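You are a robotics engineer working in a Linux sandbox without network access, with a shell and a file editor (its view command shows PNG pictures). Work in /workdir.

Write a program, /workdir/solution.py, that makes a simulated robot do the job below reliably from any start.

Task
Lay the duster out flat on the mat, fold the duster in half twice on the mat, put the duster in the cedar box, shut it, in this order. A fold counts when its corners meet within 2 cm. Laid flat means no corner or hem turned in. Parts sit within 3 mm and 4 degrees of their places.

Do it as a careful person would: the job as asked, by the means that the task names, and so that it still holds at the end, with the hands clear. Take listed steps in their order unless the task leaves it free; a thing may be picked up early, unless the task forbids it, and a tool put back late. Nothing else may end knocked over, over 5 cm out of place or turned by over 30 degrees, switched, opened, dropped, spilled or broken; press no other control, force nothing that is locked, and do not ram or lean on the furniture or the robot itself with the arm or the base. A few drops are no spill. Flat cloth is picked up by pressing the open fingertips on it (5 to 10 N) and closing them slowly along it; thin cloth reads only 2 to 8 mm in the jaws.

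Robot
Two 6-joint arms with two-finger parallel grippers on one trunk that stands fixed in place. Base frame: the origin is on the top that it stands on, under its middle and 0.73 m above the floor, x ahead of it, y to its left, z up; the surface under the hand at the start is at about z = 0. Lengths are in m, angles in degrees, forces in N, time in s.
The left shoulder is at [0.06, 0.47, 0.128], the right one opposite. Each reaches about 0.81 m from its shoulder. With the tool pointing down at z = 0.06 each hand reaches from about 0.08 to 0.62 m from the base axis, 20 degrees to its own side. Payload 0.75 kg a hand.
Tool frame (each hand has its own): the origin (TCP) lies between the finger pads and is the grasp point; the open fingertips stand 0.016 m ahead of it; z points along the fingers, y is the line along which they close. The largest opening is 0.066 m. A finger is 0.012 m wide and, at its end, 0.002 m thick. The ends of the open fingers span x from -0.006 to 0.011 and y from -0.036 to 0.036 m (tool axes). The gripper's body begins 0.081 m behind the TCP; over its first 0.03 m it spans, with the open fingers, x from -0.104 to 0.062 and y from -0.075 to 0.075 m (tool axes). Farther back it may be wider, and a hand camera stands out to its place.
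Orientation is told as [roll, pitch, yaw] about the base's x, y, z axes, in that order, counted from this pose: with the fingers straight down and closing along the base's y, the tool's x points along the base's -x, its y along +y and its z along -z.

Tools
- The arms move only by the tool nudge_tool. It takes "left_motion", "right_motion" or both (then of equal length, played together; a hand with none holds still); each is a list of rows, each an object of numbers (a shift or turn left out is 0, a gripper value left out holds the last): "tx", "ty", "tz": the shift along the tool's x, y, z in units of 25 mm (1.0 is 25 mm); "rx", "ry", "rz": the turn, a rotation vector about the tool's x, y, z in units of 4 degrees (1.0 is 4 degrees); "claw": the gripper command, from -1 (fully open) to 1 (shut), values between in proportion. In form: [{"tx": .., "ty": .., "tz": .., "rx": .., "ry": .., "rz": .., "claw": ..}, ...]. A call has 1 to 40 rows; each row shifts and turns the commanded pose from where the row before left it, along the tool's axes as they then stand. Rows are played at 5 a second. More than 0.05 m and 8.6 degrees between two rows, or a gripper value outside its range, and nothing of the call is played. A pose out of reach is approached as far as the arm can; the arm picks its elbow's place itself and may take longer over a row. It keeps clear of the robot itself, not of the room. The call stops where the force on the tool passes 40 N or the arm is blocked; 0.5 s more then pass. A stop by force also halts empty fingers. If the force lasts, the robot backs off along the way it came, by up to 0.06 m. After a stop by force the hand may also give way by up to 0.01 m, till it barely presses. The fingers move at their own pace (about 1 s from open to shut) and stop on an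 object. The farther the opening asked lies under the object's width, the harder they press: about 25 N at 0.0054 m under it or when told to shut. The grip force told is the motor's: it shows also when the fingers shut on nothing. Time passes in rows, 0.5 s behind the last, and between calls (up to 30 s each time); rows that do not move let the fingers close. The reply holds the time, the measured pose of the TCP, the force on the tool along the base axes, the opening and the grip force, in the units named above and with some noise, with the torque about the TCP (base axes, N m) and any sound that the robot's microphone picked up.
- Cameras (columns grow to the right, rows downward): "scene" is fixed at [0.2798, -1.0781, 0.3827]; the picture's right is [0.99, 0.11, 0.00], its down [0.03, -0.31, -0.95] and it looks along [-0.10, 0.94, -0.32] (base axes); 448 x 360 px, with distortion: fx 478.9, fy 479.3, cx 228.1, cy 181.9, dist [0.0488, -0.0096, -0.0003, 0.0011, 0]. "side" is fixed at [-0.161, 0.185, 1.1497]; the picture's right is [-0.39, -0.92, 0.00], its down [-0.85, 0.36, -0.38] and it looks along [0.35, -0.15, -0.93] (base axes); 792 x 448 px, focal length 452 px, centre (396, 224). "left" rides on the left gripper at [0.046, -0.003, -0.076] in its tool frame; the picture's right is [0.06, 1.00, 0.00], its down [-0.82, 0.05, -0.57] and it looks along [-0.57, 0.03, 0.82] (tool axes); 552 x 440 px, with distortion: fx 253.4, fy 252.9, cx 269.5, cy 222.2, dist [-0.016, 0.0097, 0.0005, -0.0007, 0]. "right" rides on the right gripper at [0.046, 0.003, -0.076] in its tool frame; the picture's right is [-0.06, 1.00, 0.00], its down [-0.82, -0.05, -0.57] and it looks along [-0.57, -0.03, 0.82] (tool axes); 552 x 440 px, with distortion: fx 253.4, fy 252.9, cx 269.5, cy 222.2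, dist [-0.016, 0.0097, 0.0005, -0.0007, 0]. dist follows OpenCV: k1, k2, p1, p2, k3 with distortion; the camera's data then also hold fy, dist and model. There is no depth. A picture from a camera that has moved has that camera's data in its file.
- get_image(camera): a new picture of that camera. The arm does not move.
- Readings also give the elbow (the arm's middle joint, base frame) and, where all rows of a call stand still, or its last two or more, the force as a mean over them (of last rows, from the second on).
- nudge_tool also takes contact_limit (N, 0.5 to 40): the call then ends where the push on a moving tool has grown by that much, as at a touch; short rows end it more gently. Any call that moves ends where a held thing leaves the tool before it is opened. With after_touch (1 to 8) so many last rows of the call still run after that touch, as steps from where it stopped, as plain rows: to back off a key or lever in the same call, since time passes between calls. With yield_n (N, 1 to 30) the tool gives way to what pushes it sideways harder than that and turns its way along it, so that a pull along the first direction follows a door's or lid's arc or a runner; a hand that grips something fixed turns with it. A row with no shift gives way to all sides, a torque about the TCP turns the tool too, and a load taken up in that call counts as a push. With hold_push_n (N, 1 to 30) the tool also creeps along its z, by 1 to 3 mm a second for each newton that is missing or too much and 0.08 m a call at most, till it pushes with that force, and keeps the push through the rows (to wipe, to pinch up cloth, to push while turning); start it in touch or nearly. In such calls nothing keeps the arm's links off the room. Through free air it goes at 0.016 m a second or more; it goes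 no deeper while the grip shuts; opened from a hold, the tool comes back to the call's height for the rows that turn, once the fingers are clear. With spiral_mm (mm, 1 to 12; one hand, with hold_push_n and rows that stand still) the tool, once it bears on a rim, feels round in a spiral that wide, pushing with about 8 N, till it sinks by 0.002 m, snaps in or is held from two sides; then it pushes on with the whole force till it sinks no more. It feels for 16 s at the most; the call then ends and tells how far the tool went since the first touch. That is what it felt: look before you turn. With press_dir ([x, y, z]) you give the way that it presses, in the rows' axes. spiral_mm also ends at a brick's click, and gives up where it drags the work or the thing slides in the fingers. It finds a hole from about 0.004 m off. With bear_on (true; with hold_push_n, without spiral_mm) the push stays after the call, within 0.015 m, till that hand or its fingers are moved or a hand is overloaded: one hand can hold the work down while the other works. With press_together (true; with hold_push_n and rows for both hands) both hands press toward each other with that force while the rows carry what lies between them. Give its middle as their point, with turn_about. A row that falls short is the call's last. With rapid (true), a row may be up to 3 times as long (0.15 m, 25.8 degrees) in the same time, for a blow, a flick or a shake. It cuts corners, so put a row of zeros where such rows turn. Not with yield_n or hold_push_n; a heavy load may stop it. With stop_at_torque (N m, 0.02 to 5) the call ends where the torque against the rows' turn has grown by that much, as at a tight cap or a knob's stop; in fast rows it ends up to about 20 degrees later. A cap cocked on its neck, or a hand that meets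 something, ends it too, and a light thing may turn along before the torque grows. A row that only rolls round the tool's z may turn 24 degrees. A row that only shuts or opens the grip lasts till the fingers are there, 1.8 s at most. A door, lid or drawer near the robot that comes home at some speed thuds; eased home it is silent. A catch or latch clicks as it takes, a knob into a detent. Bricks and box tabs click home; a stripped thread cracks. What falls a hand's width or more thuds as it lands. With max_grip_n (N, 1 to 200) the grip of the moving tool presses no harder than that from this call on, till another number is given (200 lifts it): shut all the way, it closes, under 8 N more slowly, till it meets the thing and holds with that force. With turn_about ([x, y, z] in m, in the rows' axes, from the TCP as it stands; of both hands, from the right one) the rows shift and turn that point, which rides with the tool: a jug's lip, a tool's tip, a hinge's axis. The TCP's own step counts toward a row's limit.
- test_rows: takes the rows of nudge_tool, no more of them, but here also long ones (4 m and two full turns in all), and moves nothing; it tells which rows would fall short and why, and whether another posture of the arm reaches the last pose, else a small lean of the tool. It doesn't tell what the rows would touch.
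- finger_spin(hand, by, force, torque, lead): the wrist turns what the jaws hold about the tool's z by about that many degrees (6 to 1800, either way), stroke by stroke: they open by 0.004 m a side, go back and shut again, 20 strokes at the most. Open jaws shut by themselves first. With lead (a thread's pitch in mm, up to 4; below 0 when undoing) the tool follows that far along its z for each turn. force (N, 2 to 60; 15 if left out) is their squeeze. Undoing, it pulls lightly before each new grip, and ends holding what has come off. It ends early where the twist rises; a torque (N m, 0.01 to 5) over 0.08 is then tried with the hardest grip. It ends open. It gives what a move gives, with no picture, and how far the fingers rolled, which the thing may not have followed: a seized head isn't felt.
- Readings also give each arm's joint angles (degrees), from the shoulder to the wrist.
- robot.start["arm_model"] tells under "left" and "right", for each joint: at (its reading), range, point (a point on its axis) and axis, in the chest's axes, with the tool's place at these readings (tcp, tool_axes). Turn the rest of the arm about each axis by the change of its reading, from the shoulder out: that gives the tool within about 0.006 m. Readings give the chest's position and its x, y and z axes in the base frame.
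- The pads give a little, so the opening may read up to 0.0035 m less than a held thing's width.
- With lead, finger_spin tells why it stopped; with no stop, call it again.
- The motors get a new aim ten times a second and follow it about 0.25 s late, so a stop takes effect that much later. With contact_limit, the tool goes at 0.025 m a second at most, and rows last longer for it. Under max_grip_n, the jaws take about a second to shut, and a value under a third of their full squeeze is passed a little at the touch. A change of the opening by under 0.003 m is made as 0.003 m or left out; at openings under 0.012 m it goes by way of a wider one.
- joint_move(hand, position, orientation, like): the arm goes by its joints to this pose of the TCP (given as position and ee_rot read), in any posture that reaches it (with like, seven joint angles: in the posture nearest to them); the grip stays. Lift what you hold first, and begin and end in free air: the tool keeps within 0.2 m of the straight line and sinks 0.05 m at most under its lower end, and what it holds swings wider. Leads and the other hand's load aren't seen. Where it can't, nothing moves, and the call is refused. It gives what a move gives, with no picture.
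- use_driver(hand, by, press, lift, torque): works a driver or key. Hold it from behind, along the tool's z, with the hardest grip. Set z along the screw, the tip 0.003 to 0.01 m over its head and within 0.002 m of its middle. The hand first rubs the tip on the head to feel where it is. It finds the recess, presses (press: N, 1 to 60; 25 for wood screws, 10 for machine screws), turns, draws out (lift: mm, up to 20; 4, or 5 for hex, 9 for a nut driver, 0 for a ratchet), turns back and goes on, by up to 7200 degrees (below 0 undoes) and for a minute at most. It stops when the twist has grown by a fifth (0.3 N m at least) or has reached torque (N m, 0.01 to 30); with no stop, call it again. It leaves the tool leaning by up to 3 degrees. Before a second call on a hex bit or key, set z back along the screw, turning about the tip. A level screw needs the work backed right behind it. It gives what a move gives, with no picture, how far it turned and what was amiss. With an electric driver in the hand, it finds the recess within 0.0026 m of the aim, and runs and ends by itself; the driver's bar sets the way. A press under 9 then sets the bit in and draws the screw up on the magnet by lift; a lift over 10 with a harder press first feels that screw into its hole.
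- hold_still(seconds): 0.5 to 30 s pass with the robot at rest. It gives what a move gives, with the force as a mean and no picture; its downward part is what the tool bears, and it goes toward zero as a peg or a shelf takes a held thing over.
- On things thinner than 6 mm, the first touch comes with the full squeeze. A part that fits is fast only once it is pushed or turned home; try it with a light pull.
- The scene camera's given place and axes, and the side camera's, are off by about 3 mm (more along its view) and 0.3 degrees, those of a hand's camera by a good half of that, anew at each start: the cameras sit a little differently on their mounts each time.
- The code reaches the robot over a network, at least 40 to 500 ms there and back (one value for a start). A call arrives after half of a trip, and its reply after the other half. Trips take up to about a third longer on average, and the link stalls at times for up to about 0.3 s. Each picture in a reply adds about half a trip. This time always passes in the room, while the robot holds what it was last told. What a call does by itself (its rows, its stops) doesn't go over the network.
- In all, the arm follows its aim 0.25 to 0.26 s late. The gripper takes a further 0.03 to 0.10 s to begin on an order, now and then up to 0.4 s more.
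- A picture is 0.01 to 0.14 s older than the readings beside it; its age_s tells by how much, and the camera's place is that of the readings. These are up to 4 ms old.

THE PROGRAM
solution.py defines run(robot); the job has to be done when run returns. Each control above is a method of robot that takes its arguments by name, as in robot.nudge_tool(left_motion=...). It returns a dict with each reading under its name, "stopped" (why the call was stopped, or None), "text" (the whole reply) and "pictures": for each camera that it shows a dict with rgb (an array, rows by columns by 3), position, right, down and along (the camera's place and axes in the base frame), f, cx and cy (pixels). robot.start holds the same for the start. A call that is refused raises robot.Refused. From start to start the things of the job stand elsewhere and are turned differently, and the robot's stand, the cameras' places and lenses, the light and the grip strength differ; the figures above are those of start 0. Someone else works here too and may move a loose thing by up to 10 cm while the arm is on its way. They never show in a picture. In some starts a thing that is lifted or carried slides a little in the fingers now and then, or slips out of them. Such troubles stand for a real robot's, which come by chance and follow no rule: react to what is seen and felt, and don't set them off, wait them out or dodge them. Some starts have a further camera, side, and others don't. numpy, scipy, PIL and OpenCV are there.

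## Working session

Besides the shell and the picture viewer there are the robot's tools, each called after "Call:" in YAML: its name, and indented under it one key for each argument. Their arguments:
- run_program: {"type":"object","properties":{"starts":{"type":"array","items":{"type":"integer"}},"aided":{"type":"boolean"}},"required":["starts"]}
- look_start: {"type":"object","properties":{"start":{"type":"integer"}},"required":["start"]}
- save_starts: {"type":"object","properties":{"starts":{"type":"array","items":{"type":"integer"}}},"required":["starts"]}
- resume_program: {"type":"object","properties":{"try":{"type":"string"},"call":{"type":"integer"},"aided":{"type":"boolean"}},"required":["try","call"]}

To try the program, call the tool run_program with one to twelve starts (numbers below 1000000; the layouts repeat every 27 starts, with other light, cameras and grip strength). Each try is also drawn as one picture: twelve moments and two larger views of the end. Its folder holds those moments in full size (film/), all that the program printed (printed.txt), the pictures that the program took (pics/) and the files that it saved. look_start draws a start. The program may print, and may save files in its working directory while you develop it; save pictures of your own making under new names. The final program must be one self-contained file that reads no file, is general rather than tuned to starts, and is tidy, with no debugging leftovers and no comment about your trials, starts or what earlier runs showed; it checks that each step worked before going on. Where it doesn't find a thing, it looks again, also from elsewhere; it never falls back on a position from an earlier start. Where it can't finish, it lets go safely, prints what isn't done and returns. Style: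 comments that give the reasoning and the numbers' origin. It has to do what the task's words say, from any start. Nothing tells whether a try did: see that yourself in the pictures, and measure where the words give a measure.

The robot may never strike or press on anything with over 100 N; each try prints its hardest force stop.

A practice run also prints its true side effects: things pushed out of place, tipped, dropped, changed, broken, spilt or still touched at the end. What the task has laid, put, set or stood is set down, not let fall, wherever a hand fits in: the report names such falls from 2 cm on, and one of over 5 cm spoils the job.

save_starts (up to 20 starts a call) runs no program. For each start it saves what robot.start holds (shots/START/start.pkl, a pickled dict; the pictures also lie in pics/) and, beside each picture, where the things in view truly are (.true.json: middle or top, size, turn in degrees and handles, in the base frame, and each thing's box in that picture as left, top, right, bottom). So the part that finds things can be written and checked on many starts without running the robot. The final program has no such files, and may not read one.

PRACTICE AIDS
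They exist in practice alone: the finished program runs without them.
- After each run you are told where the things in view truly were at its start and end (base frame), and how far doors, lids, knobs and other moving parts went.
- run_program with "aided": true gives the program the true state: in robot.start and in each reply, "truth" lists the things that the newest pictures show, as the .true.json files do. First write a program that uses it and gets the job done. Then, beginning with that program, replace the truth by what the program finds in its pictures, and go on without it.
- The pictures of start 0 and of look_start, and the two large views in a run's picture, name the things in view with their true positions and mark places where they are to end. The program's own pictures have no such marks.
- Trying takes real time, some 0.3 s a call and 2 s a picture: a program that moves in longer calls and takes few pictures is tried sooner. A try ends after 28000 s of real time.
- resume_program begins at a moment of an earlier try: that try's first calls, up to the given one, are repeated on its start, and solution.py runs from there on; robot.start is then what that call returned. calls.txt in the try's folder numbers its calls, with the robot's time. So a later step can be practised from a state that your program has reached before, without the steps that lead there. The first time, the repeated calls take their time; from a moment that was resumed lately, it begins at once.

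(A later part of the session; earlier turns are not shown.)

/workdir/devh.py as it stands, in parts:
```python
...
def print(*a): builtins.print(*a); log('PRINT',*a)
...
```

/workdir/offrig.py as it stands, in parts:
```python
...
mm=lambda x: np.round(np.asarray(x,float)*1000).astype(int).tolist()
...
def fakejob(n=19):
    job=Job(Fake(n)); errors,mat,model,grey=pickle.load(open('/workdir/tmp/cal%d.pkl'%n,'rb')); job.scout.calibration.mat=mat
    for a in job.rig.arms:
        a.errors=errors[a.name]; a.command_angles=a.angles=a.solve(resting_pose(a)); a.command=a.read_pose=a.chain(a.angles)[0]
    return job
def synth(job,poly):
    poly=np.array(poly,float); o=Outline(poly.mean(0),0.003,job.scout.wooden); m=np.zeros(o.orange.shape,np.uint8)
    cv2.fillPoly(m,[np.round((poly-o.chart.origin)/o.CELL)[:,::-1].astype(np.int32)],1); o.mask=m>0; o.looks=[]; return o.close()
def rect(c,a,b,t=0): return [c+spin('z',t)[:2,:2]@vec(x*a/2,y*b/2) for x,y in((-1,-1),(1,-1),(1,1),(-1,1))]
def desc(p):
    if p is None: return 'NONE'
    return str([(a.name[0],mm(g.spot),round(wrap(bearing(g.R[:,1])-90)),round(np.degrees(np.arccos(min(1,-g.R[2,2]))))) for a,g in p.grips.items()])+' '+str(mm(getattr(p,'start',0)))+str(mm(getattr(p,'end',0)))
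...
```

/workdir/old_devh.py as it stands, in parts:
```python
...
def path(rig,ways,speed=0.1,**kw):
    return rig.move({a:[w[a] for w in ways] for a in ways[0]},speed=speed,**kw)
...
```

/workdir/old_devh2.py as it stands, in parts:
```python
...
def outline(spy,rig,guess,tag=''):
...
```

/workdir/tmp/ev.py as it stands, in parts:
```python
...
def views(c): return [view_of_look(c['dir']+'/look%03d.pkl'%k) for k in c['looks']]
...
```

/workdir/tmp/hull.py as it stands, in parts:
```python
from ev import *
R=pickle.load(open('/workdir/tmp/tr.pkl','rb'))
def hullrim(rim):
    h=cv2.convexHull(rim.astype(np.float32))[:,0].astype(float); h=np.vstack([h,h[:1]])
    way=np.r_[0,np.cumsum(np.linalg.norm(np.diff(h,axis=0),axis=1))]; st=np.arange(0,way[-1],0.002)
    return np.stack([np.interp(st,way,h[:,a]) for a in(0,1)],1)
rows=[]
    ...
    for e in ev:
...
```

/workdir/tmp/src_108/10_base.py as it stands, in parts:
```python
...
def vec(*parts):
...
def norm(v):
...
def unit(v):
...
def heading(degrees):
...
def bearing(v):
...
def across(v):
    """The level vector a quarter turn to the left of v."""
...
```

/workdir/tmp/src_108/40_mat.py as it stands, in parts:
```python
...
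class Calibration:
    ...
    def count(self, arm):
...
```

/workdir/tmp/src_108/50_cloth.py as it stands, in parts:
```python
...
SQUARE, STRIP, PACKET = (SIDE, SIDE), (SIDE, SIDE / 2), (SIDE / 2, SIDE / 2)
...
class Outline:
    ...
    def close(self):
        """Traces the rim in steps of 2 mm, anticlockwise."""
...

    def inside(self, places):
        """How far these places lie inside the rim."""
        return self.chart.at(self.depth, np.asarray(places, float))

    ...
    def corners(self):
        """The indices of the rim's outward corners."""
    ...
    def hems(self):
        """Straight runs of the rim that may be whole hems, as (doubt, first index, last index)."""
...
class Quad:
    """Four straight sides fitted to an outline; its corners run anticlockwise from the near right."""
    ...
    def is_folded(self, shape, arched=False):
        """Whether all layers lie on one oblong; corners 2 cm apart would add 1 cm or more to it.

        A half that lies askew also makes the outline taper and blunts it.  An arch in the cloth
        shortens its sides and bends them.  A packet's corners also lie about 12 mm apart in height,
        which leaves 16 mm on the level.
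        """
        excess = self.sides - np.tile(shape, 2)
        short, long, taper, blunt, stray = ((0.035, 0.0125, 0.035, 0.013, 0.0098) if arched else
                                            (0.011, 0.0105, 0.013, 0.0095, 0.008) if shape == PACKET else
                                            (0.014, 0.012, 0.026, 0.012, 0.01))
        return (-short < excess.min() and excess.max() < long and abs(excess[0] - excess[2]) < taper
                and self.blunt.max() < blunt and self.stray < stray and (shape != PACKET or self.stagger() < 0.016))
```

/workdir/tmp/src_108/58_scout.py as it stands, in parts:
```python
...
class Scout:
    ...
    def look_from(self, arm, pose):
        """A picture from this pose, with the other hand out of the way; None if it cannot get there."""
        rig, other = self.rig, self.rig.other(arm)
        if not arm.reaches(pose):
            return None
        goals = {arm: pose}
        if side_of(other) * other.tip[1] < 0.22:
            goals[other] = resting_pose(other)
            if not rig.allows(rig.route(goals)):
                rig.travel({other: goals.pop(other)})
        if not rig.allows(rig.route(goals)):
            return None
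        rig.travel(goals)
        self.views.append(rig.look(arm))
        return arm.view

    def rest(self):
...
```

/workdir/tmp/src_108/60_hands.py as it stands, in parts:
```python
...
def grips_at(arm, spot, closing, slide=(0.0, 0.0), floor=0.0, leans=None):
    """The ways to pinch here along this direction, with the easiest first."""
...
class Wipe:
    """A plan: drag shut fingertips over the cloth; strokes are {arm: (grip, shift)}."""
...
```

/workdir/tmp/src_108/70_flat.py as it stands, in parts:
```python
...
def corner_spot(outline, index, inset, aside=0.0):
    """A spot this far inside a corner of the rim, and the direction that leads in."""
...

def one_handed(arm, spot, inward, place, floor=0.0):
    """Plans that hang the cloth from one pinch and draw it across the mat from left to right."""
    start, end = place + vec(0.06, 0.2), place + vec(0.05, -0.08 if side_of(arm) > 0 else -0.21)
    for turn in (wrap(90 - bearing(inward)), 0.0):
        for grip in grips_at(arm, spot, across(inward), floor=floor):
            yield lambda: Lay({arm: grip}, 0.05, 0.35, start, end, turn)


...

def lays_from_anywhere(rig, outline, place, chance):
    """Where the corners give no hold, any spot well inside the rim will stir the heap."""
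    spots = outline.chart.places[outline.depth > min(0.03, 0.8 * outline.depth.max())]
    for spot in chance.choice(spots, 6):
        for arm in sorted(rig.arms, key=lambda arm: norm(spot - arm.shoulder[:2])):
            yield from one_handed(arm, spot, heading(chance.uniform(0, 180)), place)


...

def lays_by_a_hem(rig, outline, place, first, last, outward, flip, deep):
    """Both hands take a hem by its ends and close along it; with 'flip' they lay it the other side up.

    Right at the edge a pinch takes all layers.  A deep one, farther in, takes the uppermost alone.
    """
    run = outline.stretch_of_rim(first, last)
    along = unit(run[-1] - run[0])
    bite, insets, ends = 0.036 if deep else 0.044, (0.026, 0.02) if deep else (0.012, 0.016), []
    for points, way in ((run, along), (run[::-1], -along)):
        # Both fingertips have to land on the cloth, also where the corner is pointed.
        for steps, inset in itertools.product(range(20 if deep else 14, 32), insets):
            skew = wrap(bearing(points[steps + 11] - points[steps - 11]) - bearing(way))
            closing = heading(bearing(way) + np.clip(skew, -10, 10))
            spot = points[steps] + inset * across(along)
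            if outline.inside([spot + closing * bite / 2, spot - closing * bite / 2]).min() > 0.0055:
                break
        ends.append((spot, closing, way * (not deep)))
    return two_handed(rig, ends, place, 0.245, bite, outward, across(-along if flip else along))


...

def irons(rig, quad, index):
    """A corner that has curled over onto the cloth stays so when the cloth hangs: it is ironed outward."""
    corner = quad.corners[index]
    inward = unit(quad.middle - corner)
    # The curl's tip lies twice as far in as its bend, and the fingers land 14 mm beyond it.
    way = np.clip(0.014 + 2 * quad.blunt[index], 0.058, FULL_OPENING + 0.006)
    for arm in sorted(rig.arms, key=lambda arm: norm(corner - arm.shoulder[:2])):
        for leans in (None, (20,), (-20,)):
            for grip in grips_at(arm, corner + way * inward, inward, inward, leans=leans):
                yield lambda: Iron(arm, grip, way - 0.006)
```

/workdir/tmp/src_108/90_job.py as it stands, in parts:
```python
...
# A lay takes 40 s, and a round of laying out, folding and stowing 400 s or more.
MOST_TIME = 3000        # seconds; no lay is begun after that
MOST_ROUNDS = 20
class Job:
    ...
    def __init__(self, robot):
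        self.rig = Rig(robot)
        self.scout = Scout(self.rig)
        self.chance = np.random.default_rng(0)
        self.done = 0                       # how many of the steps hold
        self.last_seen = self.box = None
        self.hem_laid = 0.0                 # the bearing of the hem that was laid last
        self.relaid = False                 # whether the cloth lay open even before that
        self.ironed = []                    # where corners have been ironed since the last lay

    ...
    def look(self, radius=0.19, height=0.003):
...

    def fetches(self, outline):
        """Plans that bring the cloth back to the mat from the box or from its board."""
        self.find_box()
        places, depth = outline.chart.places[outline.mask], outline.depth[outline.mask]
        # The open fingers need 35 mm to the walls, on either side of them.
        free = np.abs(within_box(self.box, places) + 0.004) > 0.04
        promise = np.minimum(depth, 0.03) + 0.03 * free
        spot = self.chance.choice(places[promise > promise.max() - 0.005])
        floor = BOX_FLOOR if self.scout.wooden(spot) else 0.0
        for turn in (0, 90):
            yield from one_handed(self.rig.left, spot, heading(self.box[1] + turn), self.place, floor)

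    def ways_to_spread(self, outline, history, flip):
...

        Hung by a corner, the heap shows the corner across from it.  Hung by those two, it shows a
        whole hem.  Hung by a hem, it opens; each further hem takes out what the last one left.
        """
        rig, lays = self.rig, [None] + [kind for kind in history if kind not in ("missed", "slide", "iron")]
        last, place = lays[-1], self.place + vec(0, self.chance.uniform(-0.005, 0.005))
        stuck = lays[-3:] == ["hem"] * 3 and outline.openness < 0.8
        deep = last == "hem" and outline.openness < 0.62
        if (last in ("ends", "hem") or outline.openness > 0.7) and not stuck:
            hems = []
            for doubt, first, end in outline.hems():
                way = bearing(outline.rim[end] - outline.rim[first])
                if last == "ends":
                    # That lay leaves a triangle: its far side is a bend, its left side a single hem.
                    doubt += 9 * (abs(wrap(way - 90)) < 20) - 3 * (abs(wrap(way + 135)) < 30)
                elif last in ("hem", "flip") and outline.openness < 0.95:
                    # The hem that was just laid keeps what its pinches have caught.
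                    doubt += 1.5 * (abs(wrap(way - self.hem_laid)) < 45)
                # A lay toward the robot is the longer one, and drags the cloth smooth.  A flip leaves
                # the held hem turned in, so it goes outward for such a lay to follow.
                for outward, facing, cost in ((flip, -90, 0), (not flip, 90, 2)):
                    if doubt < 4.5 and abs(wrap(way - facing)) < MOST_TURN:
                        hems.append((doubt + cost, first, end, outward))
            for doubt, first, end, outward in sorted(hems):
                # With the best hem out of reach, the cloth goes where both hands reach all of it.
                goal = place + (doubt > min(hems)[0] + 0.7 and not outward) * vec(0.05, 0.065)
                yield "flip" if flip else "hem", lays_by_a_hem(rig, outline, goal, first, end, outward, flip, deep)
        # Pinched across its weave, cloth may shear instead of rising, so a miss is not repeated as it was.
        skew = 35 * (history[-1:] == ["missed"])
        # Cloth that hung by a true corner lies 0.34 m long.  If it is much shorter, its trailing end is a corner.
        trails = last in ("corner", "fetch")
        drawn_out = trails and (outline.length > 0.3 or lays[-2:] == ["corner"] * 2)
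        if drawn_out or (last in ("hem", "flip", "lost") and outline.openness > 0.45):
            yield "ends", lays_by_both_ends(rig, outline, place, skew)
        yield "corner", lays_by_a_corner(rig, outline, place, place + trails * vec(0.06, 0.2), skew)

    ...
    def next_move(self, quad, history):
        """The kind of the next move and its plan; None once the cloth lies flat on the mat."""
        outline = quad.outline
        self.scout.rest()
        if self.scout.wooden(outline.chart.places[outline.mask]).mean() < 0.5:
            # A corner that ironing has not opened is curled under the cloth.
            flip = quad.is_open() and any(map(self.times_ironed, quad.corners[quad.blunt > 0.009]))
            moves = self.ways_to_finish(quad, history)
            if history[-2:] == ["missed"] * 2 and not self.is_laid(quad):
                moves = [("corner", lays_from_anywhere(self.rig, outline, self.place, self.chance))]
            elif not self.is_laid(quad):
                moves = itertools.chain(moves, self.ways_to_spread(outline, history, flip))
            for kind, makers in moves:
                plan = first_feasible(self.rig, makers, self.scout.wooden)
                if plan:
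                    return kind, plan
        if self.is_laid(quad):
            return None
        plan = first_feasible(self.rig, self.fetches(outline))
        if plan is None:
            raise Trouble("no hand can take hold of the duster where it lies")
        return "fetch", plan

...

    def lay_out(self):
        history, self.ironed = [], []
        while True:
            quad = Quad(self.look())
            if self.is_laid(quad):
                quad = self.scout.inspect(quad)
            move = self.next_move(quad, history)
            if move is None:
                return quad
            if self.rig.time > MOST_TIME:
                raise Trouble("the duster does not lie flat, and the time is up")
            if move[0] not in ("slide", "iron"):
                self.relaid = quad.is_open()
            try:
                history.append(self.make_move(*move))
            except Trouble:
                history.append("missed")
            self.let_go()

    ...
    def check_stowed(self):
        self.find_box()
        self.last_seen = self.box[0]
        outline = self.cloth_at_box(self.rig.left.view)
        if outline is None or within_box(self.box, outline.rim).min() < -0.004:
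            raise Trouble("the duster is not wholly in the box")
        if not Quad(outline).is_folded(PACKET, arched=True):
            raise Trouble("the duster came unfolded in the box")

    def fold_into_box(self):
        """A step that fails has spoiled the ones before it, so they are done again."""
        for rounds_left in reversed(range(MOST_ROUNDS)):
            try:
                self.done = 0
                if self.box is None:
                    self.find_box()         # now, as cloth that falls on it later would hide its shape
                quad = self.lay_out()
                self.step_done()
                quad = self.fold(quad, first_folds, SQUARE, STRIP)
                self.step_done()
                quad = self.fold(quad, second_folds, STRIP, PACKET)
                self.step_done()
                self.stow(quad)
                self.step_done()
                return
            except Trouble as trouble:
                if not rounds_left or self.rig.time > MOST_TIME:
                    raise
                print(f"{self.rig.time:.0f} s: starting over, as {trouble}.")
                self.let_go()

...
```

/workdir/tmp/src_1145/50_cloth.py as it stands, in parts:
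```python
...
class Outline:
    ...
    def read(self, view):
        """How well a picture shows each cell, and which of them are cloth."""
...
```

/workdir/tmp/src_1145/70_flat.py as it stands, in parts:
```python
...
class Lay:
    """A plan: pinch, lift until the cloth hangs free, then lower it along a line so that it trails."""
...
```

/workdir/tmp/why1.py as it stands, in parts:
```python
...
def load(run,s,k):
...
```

```bash
cd /workdir && python3 - <<'EOF'
import re
def sub(path, old, new):
    s=open(path).read(); assert s.count(old)==1,(path,old,s.count(old)); open(path,'w').write(s.replace(old,new))
sub('src/58_scout.py','''        self.views.append(rig.look(arm))
''','''        self.views.append(rig.look(arm))
        del self.views[14:-8]       # the first survey and the latest pictures are enough to search in
''')
sub('src/70_flat.py','''def one_handed(arm, spot, inward, place, floor=0.0):''','''def one_handed(arm, spot, inward, place, floor=0.0, bite=0.05):''')
sub('src/70_flat.py','''Lay({arm: grip}, 0.05, 0.35, start, end, turn)''','''Lay({arm: grip}, bite, 0.35, start, end, turn)''')
sub('src/70_flat.py','''def lays_from_anywhere(''','''def lays_by_the_loose_corner(rig, outline, place, skew):
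    """Both folds bring the true corners to the near right.  A small pinch well inside takes the top one alone."""
    spot, inward = corner_spot(outline, np.argmin(outline.rim.sum(1)), 0.058)
    for arm in sorted(rig.arms, key=lambda arm: norm(spot - arm.shoulder[:2])):
        yield from one_handed(arm, spot, heading(bearing(inward) + skew), place, bite=0.04)


def lays_from_anywhere(''')
sub('src/70_flat.py','''def irons(rig, quad, index):''','''def shoves(rig, outline, first, last):
    """The right hand draws a cloth whose right hem the two hands cannot take to where they can."""
    along = unit(outline.rim[last] - outline.rim[first])
    spot = outline.rim[first] + 0.09 * (along + across(along))
    for closing in (vec(0, 1), vec(1, 1), vec(1, 0)):
        for grip in grips_at(rig.right, spot, closing):
            yield lambda: Wipe({rig.right: (grip, vec(0.055, 0.07))})


def irons(rig, quad, index):''')
sub('src/90_job.py','''    def fetches(self, outline):''','''    def fetches(self, outline, folded):''')
sub('src/90_job.py','''        promise = np.minimum(depth, 0.03) + 0.03 * free
        spot = self.chance.choice(places[promise > promise.max() - 0.005])
''','''        promise = np.minimum(depth, 0.045 if folded else 0.03) + 0.03 * free
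        spots = places[promise > promise.max() - 0.005]
        spot = spots[np.argmin(spots.sum(1))] if folded else self.chance.choice(spots)
''')
sub('src/90_job.py','''heading(self.box[1] + turn), self.place, floor)''','''heading(self.box[1] + turn), self.place, floor,
                                  0.04 if folded else 0.05)''')
sub('src/90_job.py','''        if (last in ("ends", "hem") or outline.openness > 0.7) and not stuck:
''','''        # Hung by its ends the cloth covers half its area; much less, and its straight edges are bends.
        if outline.openness > {"ends": 0.4, "hem": 0.47}.get(last, 0.7) and not stuck:
''')
sub('src/90_job.py','''if doubt < 4.5 and abs''','''if doubt < (3 if deep else 4.5) and abs''')
sub('src/90_job.py','''outward, flip, deep)
''','''outward, flip, deep)
            if last in ("hem", "flip") and outline.openness > 0.62 and history[-1] != "slide":
                for doubt, first, end in outline.hems():
                    if doubt < 3 and abs(bearing(outline.rim[end] - outline.rim[first])) < 35:
                        yield "slide", shoves(rig, outline, first, end)
''')
sub('src/90_job.py','''        # Cloth that hung by a true corner lies''','''        if last == "fold":
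            yield "corner", lays_by_the_loose_corner(rig, outline, place, skew)
        # Cloth that hung by a true corner lies''')
sub('src/90_job.py','''self.fetches(outline))''','''self.fetches(outline, history == ["fold"]))''')
sub('src/90_job.py','''    def lay_out(self):
        history, self.ironed = [], []
''','''    def lay_out(self, folded):
        history, self.ironed = ["fold"] * folded, []
''')
sub('src/90_job.py','''                self.done = 0
                if self.box''','''                folded, self.done = self.done > 0, 0
                if self.box''')
sub('src/90_job.py','''quad = self.lay_out()''','''quad = self.lay_out(folded)''')
sub('src/50_cloth.py','''(0.014, 0.012, 0.026, 0.012, 0.01))''','''(0.014, 0.012, 0.026, 0.016, 0.012))''')
EOF
cd tmp && python3 hull.py | grep '^B'
```

```text
B 091:59 g15/6 sides[119, 143, 111, 131] blunt[1, 5, 4, 2] stray3 ok1 | hull [119, 144, 113, 135] [2, 6, 5, 4] 4 ok1
B 097:77 g14/7 sides[127, 135, 124, 134] blunt[4, 3, 0, 5] stray3 ok1 | hull [129, 139, 127, 134] [4, 5, 3, 6] 4 ok1
B 103:88 g12/7 sides[124, 141, 106, 133] blunt[3, 6, 4, 2] stray3 ok1 | hull [124, 144, 108, 135] [4, 7, 5, 4] 4 ok1
B 108:97 g14/7 sides[132, 137, 128, 135] blunt[5, 1, 2, 3] stray15 ok0 | hull [140, 141, 127, 136] [6, 4, 3, 3] 4 ok1
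B 108:97 g13/8 sides[135, 134, 125, 134] blunt[6, 1, 1, 1] stray3 ok1 | hull [137, 138, 127, 135] [6, 3, 4, 2] 3 ok1
B 108:96 g15/8 sides[141, 134, 129, 138] blunt[8, 2, 1, 2] stray5 ok1 | hull [141, 137, 131, 139] [8, 4, 2, 4] 4 ok1
B 091:51 g11/9 sides[121, 139, 107, 134] blunt[5, 5, 5, 3] stray4 ok1 | hull [122, 141, 108, 138] [6, 6, 6, 5] 4 ok1
B 091:58 g9/9 sides[137, 134, 127, 135] blunt[7, 5, 2, 2] stray4 ok1 | hull [137, 135, 131, 136] [7, 5, 4, 3] 4 ok1
B 103:90 g15/9 sides[141, 132, 126, 138] blunt[8, 3, 1, 2] stray5 ok1 | hull [142, 137, 128, 139] [9, 4, 3, 4] 5 ok1
B 103:86 g10/10 sides[142, 135, 129, 137] blunt[7, 3, 3, 4] stray4 ok1 | hull [143, 137, 131, 138] [8, 5, 4, 5] 4 ok1
B 108:102 g10/10 sides[136, 139, 128, 135] blunt[6, 4, 3, 3] stray3 ok1 | hull [138, 144, 130, 137] [7, 5, 5, 3] 4 ok1
B 091:53 g13/10 sides[137, 135, 130, 139] blunt[11, 2, 0, 5] stray8 ok1 | hull [138, 139, 133, 140] [11, 4, 2, 6] 6 ok1
B 108:105 g11/10 sides[134, 131, 125, 140] blunt[8, 2, 1, 6] stray5 ok1 | hull [135, 135, 128, 140] [9, 4, 4, 7] 5 ok1
B 103:94 g12/12 sides[132, 133, 124, 137] blunt[5, 1, 2, 1] stray3 ok1 | hull [133, 138, 127, 138] [5, 3, 3, 3] 3 ok1
B 108:100 g13/13 sides[141, 132, 126, 137] blunt[5, 4, 4, 1] stray3 ok1 | hull [142, 136, 128, 137] [6, 5, 5, 3] 4 ok1
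B 103:84 g14/13 sides[131, 137, 137, 143] blunt[3, 2, 4, 10] stray8 ok1 | hull [134, 142, 138, 142] [4, 4, 5, 10] 6 ok1
B 097:81 g14/14 sides[124, 144, 110, 138] blunt[6, 4, 6, 4] stray4 ok1 | hull [123, 147, 111, 140] [7, 5, 7, 5] 4 ok1
B 103:93 g18/14 sides[131, 134, 132, 139] blunt[3, 2, 1, 8] stray7 ok1 | hull [134, 139, 132, 140] [4, 4, 3, 8] 5 ok1
B 091:54 g14/14 sides[138, 134, 131, 135] blunt[6, 2, 2, 3] stray4 ok1 | hull [139, 139, 133, 134] [6, 4, 4, 4] 4 ok1
B 091:56 g16/14 sides[141, 135, 125, 131] blunt[9, 2, 1, 1] stray6 ok1 | hull [141, 140, 130, 133] [9, 3, 3, 3] 6 ok1
B 095:71 g17/14 sides[135, 137, 121, 138] blunt[9, 3, 5, 1] stray6 ok1 | hull [136, 140, 126, 140] [9, 4, 6, 3] 6 ok1
B 084:42 g17/15 sides[125, 137, 137, 142] blunt[8, 1, 6, 9] stray9 ok1 | hull [136, 140, 135, 143] [8, 4, 5, 10] 6 ok1
B 103:91 g15/15 sides[133, 119, 127, 132] blunt[5, 2, 20, 19] stray14 ok0 | hull [135, 121, 129, 133] [6, 4, 19, 21] 14 ok0
B 091:52 g17/15 sides[134, 135, 130, 143] blunt[4, 1, 1, 11] stray9 ok1 | hull [138, 140, 131, 144] [7, 4, 3, 10] 7 ok1
B 095:61 g18/16 sides[135, 138, 120, 136] blunt[14, 1, 3, 5] stray9 ok0 | hull [137, 140, 121, 139] [13, 3, 4, 7] 8 ok0
B 095:60 g20/18 sides[133, 135, 126, 140] blunt[9, 2, 2, 3] stray7 ok1 | hull [135, 137, 130, 142] [9, 4, 3, 5] 6 ok1
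B 097:74 g21/21 sides[124, 137, 129, 145] blunt[15, 0, 1, 14] stray11 ok0 | hull [128, 139, 134, 146] [14, 3, 3, 15] 10 ok0
B 107:94 g23/22 sides[130, 136, 142, 149] blunt[4, 1, 1, 18] stray15 ok0 | hull [132, 140, 143, 148] [5, 2, 2, 17] 10 ok0
B 103:87 g25/22 sides[136, 135, 137, 131] blunt[3, 4, 0, 2] stray2 ok1 | hull [137, 139, 138, 132] [4, 4, 3, 3] 2 ok1
B 108:107 g27/27 sides[128, 139, 145, 156] blunt[12, 2, 5, 27] stray23 ok0 | hull [131, 143, 147, 156] [12, 2, 6, 23] 15 ok0
B 091:50 g29/29 sides[140, 132, 121, 140] blunt[4, 4, 1, 3] stray3 ok1 | hull [141, 138, 125, 141] [5, 6, 3, 6] 4 ok1
B 097:83 g30/30 sides[133, 139, 133, 137] blunt[12, 1, 2, 3] stray9 ok0 | hull [140, 146, 135, 136] [13, 4, 4, 4] 8 ok1
B 095:69 g36/36 sides[130, 133, 119, 132] blunt[11, 6, 10, 4] stray21 ok0 | hull [133, 134, 120, 140] [13, 7, 11, 10] 8 ok1
B 084:47 g42/42 sides[132, 138, 127, 133] blunt[9, 12, 6, 0] stray8 ok1 | hull [132, 141, 131, 135] [9, 13, 6, 3] 9 ok0
B 097:80 g47/47 sides[134, 139, 146, 99] blunt[4, 3, 2, 15] stray12 ok0 | hull [135, 146, 147, 101] [5, 3, 7, 14] 10 ok0
```

```bash
cd /workdir && python3 - <<'EOF'
def sub(path, old, new):
    s=open(path).read(); assert s.count(old)==1,(path,old,s.count(old)); open(path,'w').write(s.replace(old,new))
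sub('src/50_cloth.py','''(0.035, 0.0125, 0.035, 0.013, 0.0098)''','''(0.035, 0.0125, 0.035, 0.0122, 0.0098)''')
sub('src/50_cloth.py','''    def inside(self, places):
''','''    def without_notches(self):
        """In the box, a shadow on the cloth is as dull as the wood, and so cuts a notch into the outline."""
        hull = cv2.convexHull(cv2.findNonZero(self.mask.astype(np.uint8)))
        self.mask = cv2.fillConvexPoly(np.zeros(self.mask.shape, np.uint8), hull, 1) > 0
        return self.close()

    def inside(self, places):
''')
sub('src/90_job.py','''Quad(outline).is_folded(PACKET, arched=True)''','''Quad(outline.without_notches()).is_folded(PACKET, arched=True)''')
EOF
python3 build.py && cat > tmp/sm2.py <<'EOF'
import sys; sys.path.insert(0,'/workdir')
from offrig import *
job=fakejob(77); rig=job.rig; job.box=(vec(0.2896,0.2031),0.0)
job.scout.rest=lambda:None; job.find_box=lambda:None
for hist in (['fold'],['fold','missed']):
  for a,b in((0.135,0.27),(0.27,0.135),(0.135,0.135)):
    q=Quad(synth(job,rect(job.place+vec(-0.03,0.035),a,b,2))); m=job.next_move(q,hist); print(hist,a,b,mm(q.corners[0]),m[0],desc(m[1]), m[1].bite)
q=Quad(synth(job,rect(vec(0.29,0.2),0.135,0.135,3))); m=job.next_move(q,['fold']); print(m[0],desc(m[1]),m[1].bite)
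m=job.next_move(q,['fold','missed']); print(m[0],desc(m[1]),m[1].bite)
o=synth(job,rect(vec(0.29,0.2),0.135,0.135,3)); q=Quad(o); print(mm(q.sides)); q=Quad(o.without_notches()); print(mm(q.sides),mm(q.blunt),mm(q.stray))
import glob
for f in ['103_start93/out006','107_start86/out004','107_start90/out004','108_start104/out004','108_start96/out021','108_start98/out004']:
    p=glob.glob('/workdir/runs/*'+f+'.pkl')
    if not p: p=glob.glob('/workdir/runs/*'+f.split('/')[0]+'/**/'+f.split('/')[1]+'.pkl',recursive=True)
    rim=pickle.load(open(p[0],'rb'))['rim']; job.hem_laid=-90
    q=Quad(synth(job,rim)); m=job.next_move(q,['corner','ends','hem']); print(f,round(q.outline.openness,2),m[0],desc(m[1]))
    if m[0]=='slide':
        q=Quad(synth(job,rim+vec(0.048,0.062))); m=job.next_move(q,['corner','ends','hem','slide']); print('    then',m[0],desc(m[1]))
EOF
python3 tmp/sm2.py; python3 tmp/sm.py | cut -c1-150
```

```text
['fold'] 0.135 0.27 [126, -250] corner [('r', [167, -207], 48, 0)] [278, 54][268, -356] 0.04
['fold'] 0.27 0.135 [57, -184] corner [('r', [97, -141], 47, 0)] [278, 51][268, -359] 0.04
['fold'] 0.135 0.135 [123, -182] corner [('r', [163, -139], 47, 0)] [278, 48][268, -362] 0.04
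['fold', 'missed'] 0.135 0.27 [126, -250] corner [('r', [167, -207], 83, 0)] [278, 48][268, -362] 0.04
['fold', 'missed'] 0.27 0.135 [57, -184] corner [('r', [97, -141], 82, 0)] [278, 56][268, -354] 0.04
['fold', 'missed'] 0.135 0.135 [123, -182] corner [('r', [163, -139], 82, 0)] [278, 57][268, -353] 0.04
fetch [('l', [262, 170], 0, 0)] [278, 53][268, -227] 0.04
fetch [('l', [290, 214], 0, 0)] [278, 53][268, -227] 0.05
[134, 134, 134, 134]
[136, 136, 136, 136] [2, 3, 3, 3] 1
103_start93/out006 0.74 hem [('l', [91, -234], -93, 35), ('r', [305, -230], 93, 35)] [458, -145][88, -145]
107_start86/out004 0.88 hem [('l', [54, -51], -174, 0), ('r', [88, -253], 8, 0)] [508, -82][138, -82]
107_start90/out004 0.71 slide [('r', [165, -165], 0, 0)] 00
    then hem [('l', [148, -187], -99, 20), ('r', [364, -189], 93, 0)] [458, -144][88, -144]
108_start104/out004 0.77 hem [('l', [99, -52], -93, 25), ('r', [248, -42], -74, 25)] [138, -152][418, -152]
108_start96/out021 0.69 slide [('r', [145, -162], 0, 0)] 00
    then hem [('l', [143, -192], -84, 35), ('r', [354, -156], 90, 35)] [458, -152][88, -152]
108_start98/out004 0.8 slide [('r', [177, -189], 0, 0)] 00
    then hem [('l', [163, -204], -80, 30), ('r', [373, -201], 87, 0)] [458, -150][88, -150]
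[] 242 corner [('r', [198, -86], -35, 0)] [278, 54][268, -356]
[] 349 corner [('r', [195, -20], -34, 0)] [278, 51][268, -359]
['corner'] 242 corner [('r', [276, -72], 56, 0)] [278, 48][268, -362]
['corner'] 349 ends [('l', [230, -9], -60, 0), ('r', [303, -276], 120, 0)] [138, -152][418, -152]
['fetch'] 242 corner [('r', [276, -72], 56, 0)] [278, 56][268, -354]
['fetch'] 349 ends [('l', [230, -9], -60, 0), ('r', [303, -276], 120, 0)] [138, -143][418, -143]
['corner', 'corner'] 242 ends [('l', [287, -105], -115, 10), ('r', [220, -224], -115, 20)] [138, -146][418, -146]
['corner', 'corner'] 349 ends [('l', [230, -9], -60, 0), ('r', [303, -276], 120, 0)] [138, -145][418, -145]
['corner', 'ends'] 242 corner [('r', [198, -86], -35, 0)] [278, 53][268, -357]
['corner', 'ends'] 349 corner [('r', [195, -20], -34, 0)] [278, 57][268, -353]
['corner', 'ends', 'hem'] 242 corner [('r', [198, -86], -35, 0)] [278, 56][268, -354]
['corner', 'ends', 'hem'] 349 ends [('l', [230, -9], -60, 0), ('r', [303, -276], 120, 0)] [138, -152][418, -152]
['lost'] 242 corner [('r', [198, -86], -35, 0)] [278, 56][268, -354]
['lost'] 349 ends [('l', [230, -9], -60, 0), ('r', [303, -276], 120, 0)] [138, -152][418, -152]
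['missed', 'missed'] 242 corner [('r', [270, -169], 97, 0)] [278, 53][268, -357]
['missed', 'missed'] 349 corner [('r', [216, -145], 22, 0)] [278, 53][268, -357]
fetch [('l', [246, 234], 0, 0)] [278, 53][268, -227]
fetch [('l', [304, 244], 0, 0)] [278, 53][268, -227]
fetch [('l', [292, 212], 0, 0)] [278, 53][268, -227]
[0.0869 0.0004]
```

```bash
cd /workdir && sed -i 's/^MOST_TIME = 3000 /MOST_TIME = 2850 /' src/90_job.py && python3 build.py && rm -rf tmp/src_109 && cp -r src tmp/src_109 && cp solution.py tmp/solution_109.py && head -45 solution.py && awk 'length>120' solution.py | wc -l && wc -l solution.py && df -h /workdir | tail -1 && du -sh runs && python3 - <<'EOF'
import dis,builtins,types
src=open('solution.py').read(); ns={}; code=compile(src,'s','exec'); exec(code,ns)
def walk(c):
    for i in dis.get_instructions(c):
        if i.opname=='LOAD_GLOBAL' and i.argval not in ns and not hasattr(builtins,i.argval): print('undefined',i.argval,c.co_name)
    for k in c.co_consts:
        if isinstance(k,types.CodeType): walk(k)
walk(code)
import re
for n in ns:
    if not n.startswith('__') and len(re.findall(r'\b'+n+r'\b',src))<2: print('unused',n)
print(re.findall(r'truth|open\(|pickle|DEV',src))
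EOF
```

```text
import itertools
import re

import cv2
import numpy as np
from scipy import ndimage
from scipy.optimize import least_squares

# ---------------------------------------------------------------- geometry

UP = np.array([0.0, 0.0, 1.0])
FINGERS_DOWN = np.diag([-1.0, 1.0, -1.0])   # the tool's axes at roll = pitch = yaw = 0
TIP_AHEAD = 0.016                           # fingertips ahead of the TCP
FULL_OPENING = 0.066


class Trouble(Exception):
    """A step cannot be carried out as planned."""


def vec(*parts):
    return np.hstack(parts).astype(float)


def norm(v):
    return float(np.linalg.norm(v))


def unit(v):
    return np.asarray(v, float) / max(norm(v), 1e-12)


def heading(degrees):
    return vec(np.cos(np.radians(degrees)), np.sin(np.radians(degrees)))


def bearing(v):
    return float(np.degrees(np.arctan2(v[1], v[0])))


def across(v):
    """The level vector a quarter turn to the left of v."""
    return vec(-v[1], v[0])


0
2328 solution.py
/dev/vda        252G  7.2G   74G   9% /
5.4G	runs
['open(', 'open(', 'open(', 'open(']
```

```bash
cd /workdir && cat build.py | head -30; python3 - <<'EOF'
doc='''"""Lays a duster out flat on the mat, folds it twice, puts it in the cedar box and shuts the box.

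The mat's printed grid calibrates both arms and their cameras; everything is then found in the hands'
pictures.  Each step is checked in new pictures, and a fold that does not meet is laid out again.
"""
'''
s=open('src/10_base.py').read()
if not s.startswith('"""'): open('src/10_base.py','w').write(doc+s)
EOF
python3 build.py && head -12 solution.py && python3 -c "import solution" && cp solution.py tmp/solution_109.py && cp src/* tmp/src_109/; pgrep -fa python | head
```

```text
import sys,glob
def lib(upto='99'): return '\n\n'.join(open(f).read() for f in sorted(glob.glob('/workdir/src/[0-9]*.py')) if f.split('/')[-1][:2]<=upto)
if __name__=='__main__':
    s=lib(sys.argv[1] if len(sys.argv)>1 else '99')
    for f in sys.argv[2:]: s+='\n\n'+open(f).read()
    open('/workdir/solution.py','w').write(s); compile(s,'solution.py','exec')
"""Lays a duster out flat on the mat, folds it twice, puts it in the cedar box and shuts the box.

The mat's printed grid calibrates both arms and their cameras; everything is then found in the hands'
pictures.  Each step is checked in new pictures, and a fold that does not meet is laid out again.
"""
import itertools
import re

import cv2
import numpy as np
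from scipy import ndimage
from scipy.optimize import least_squares
```

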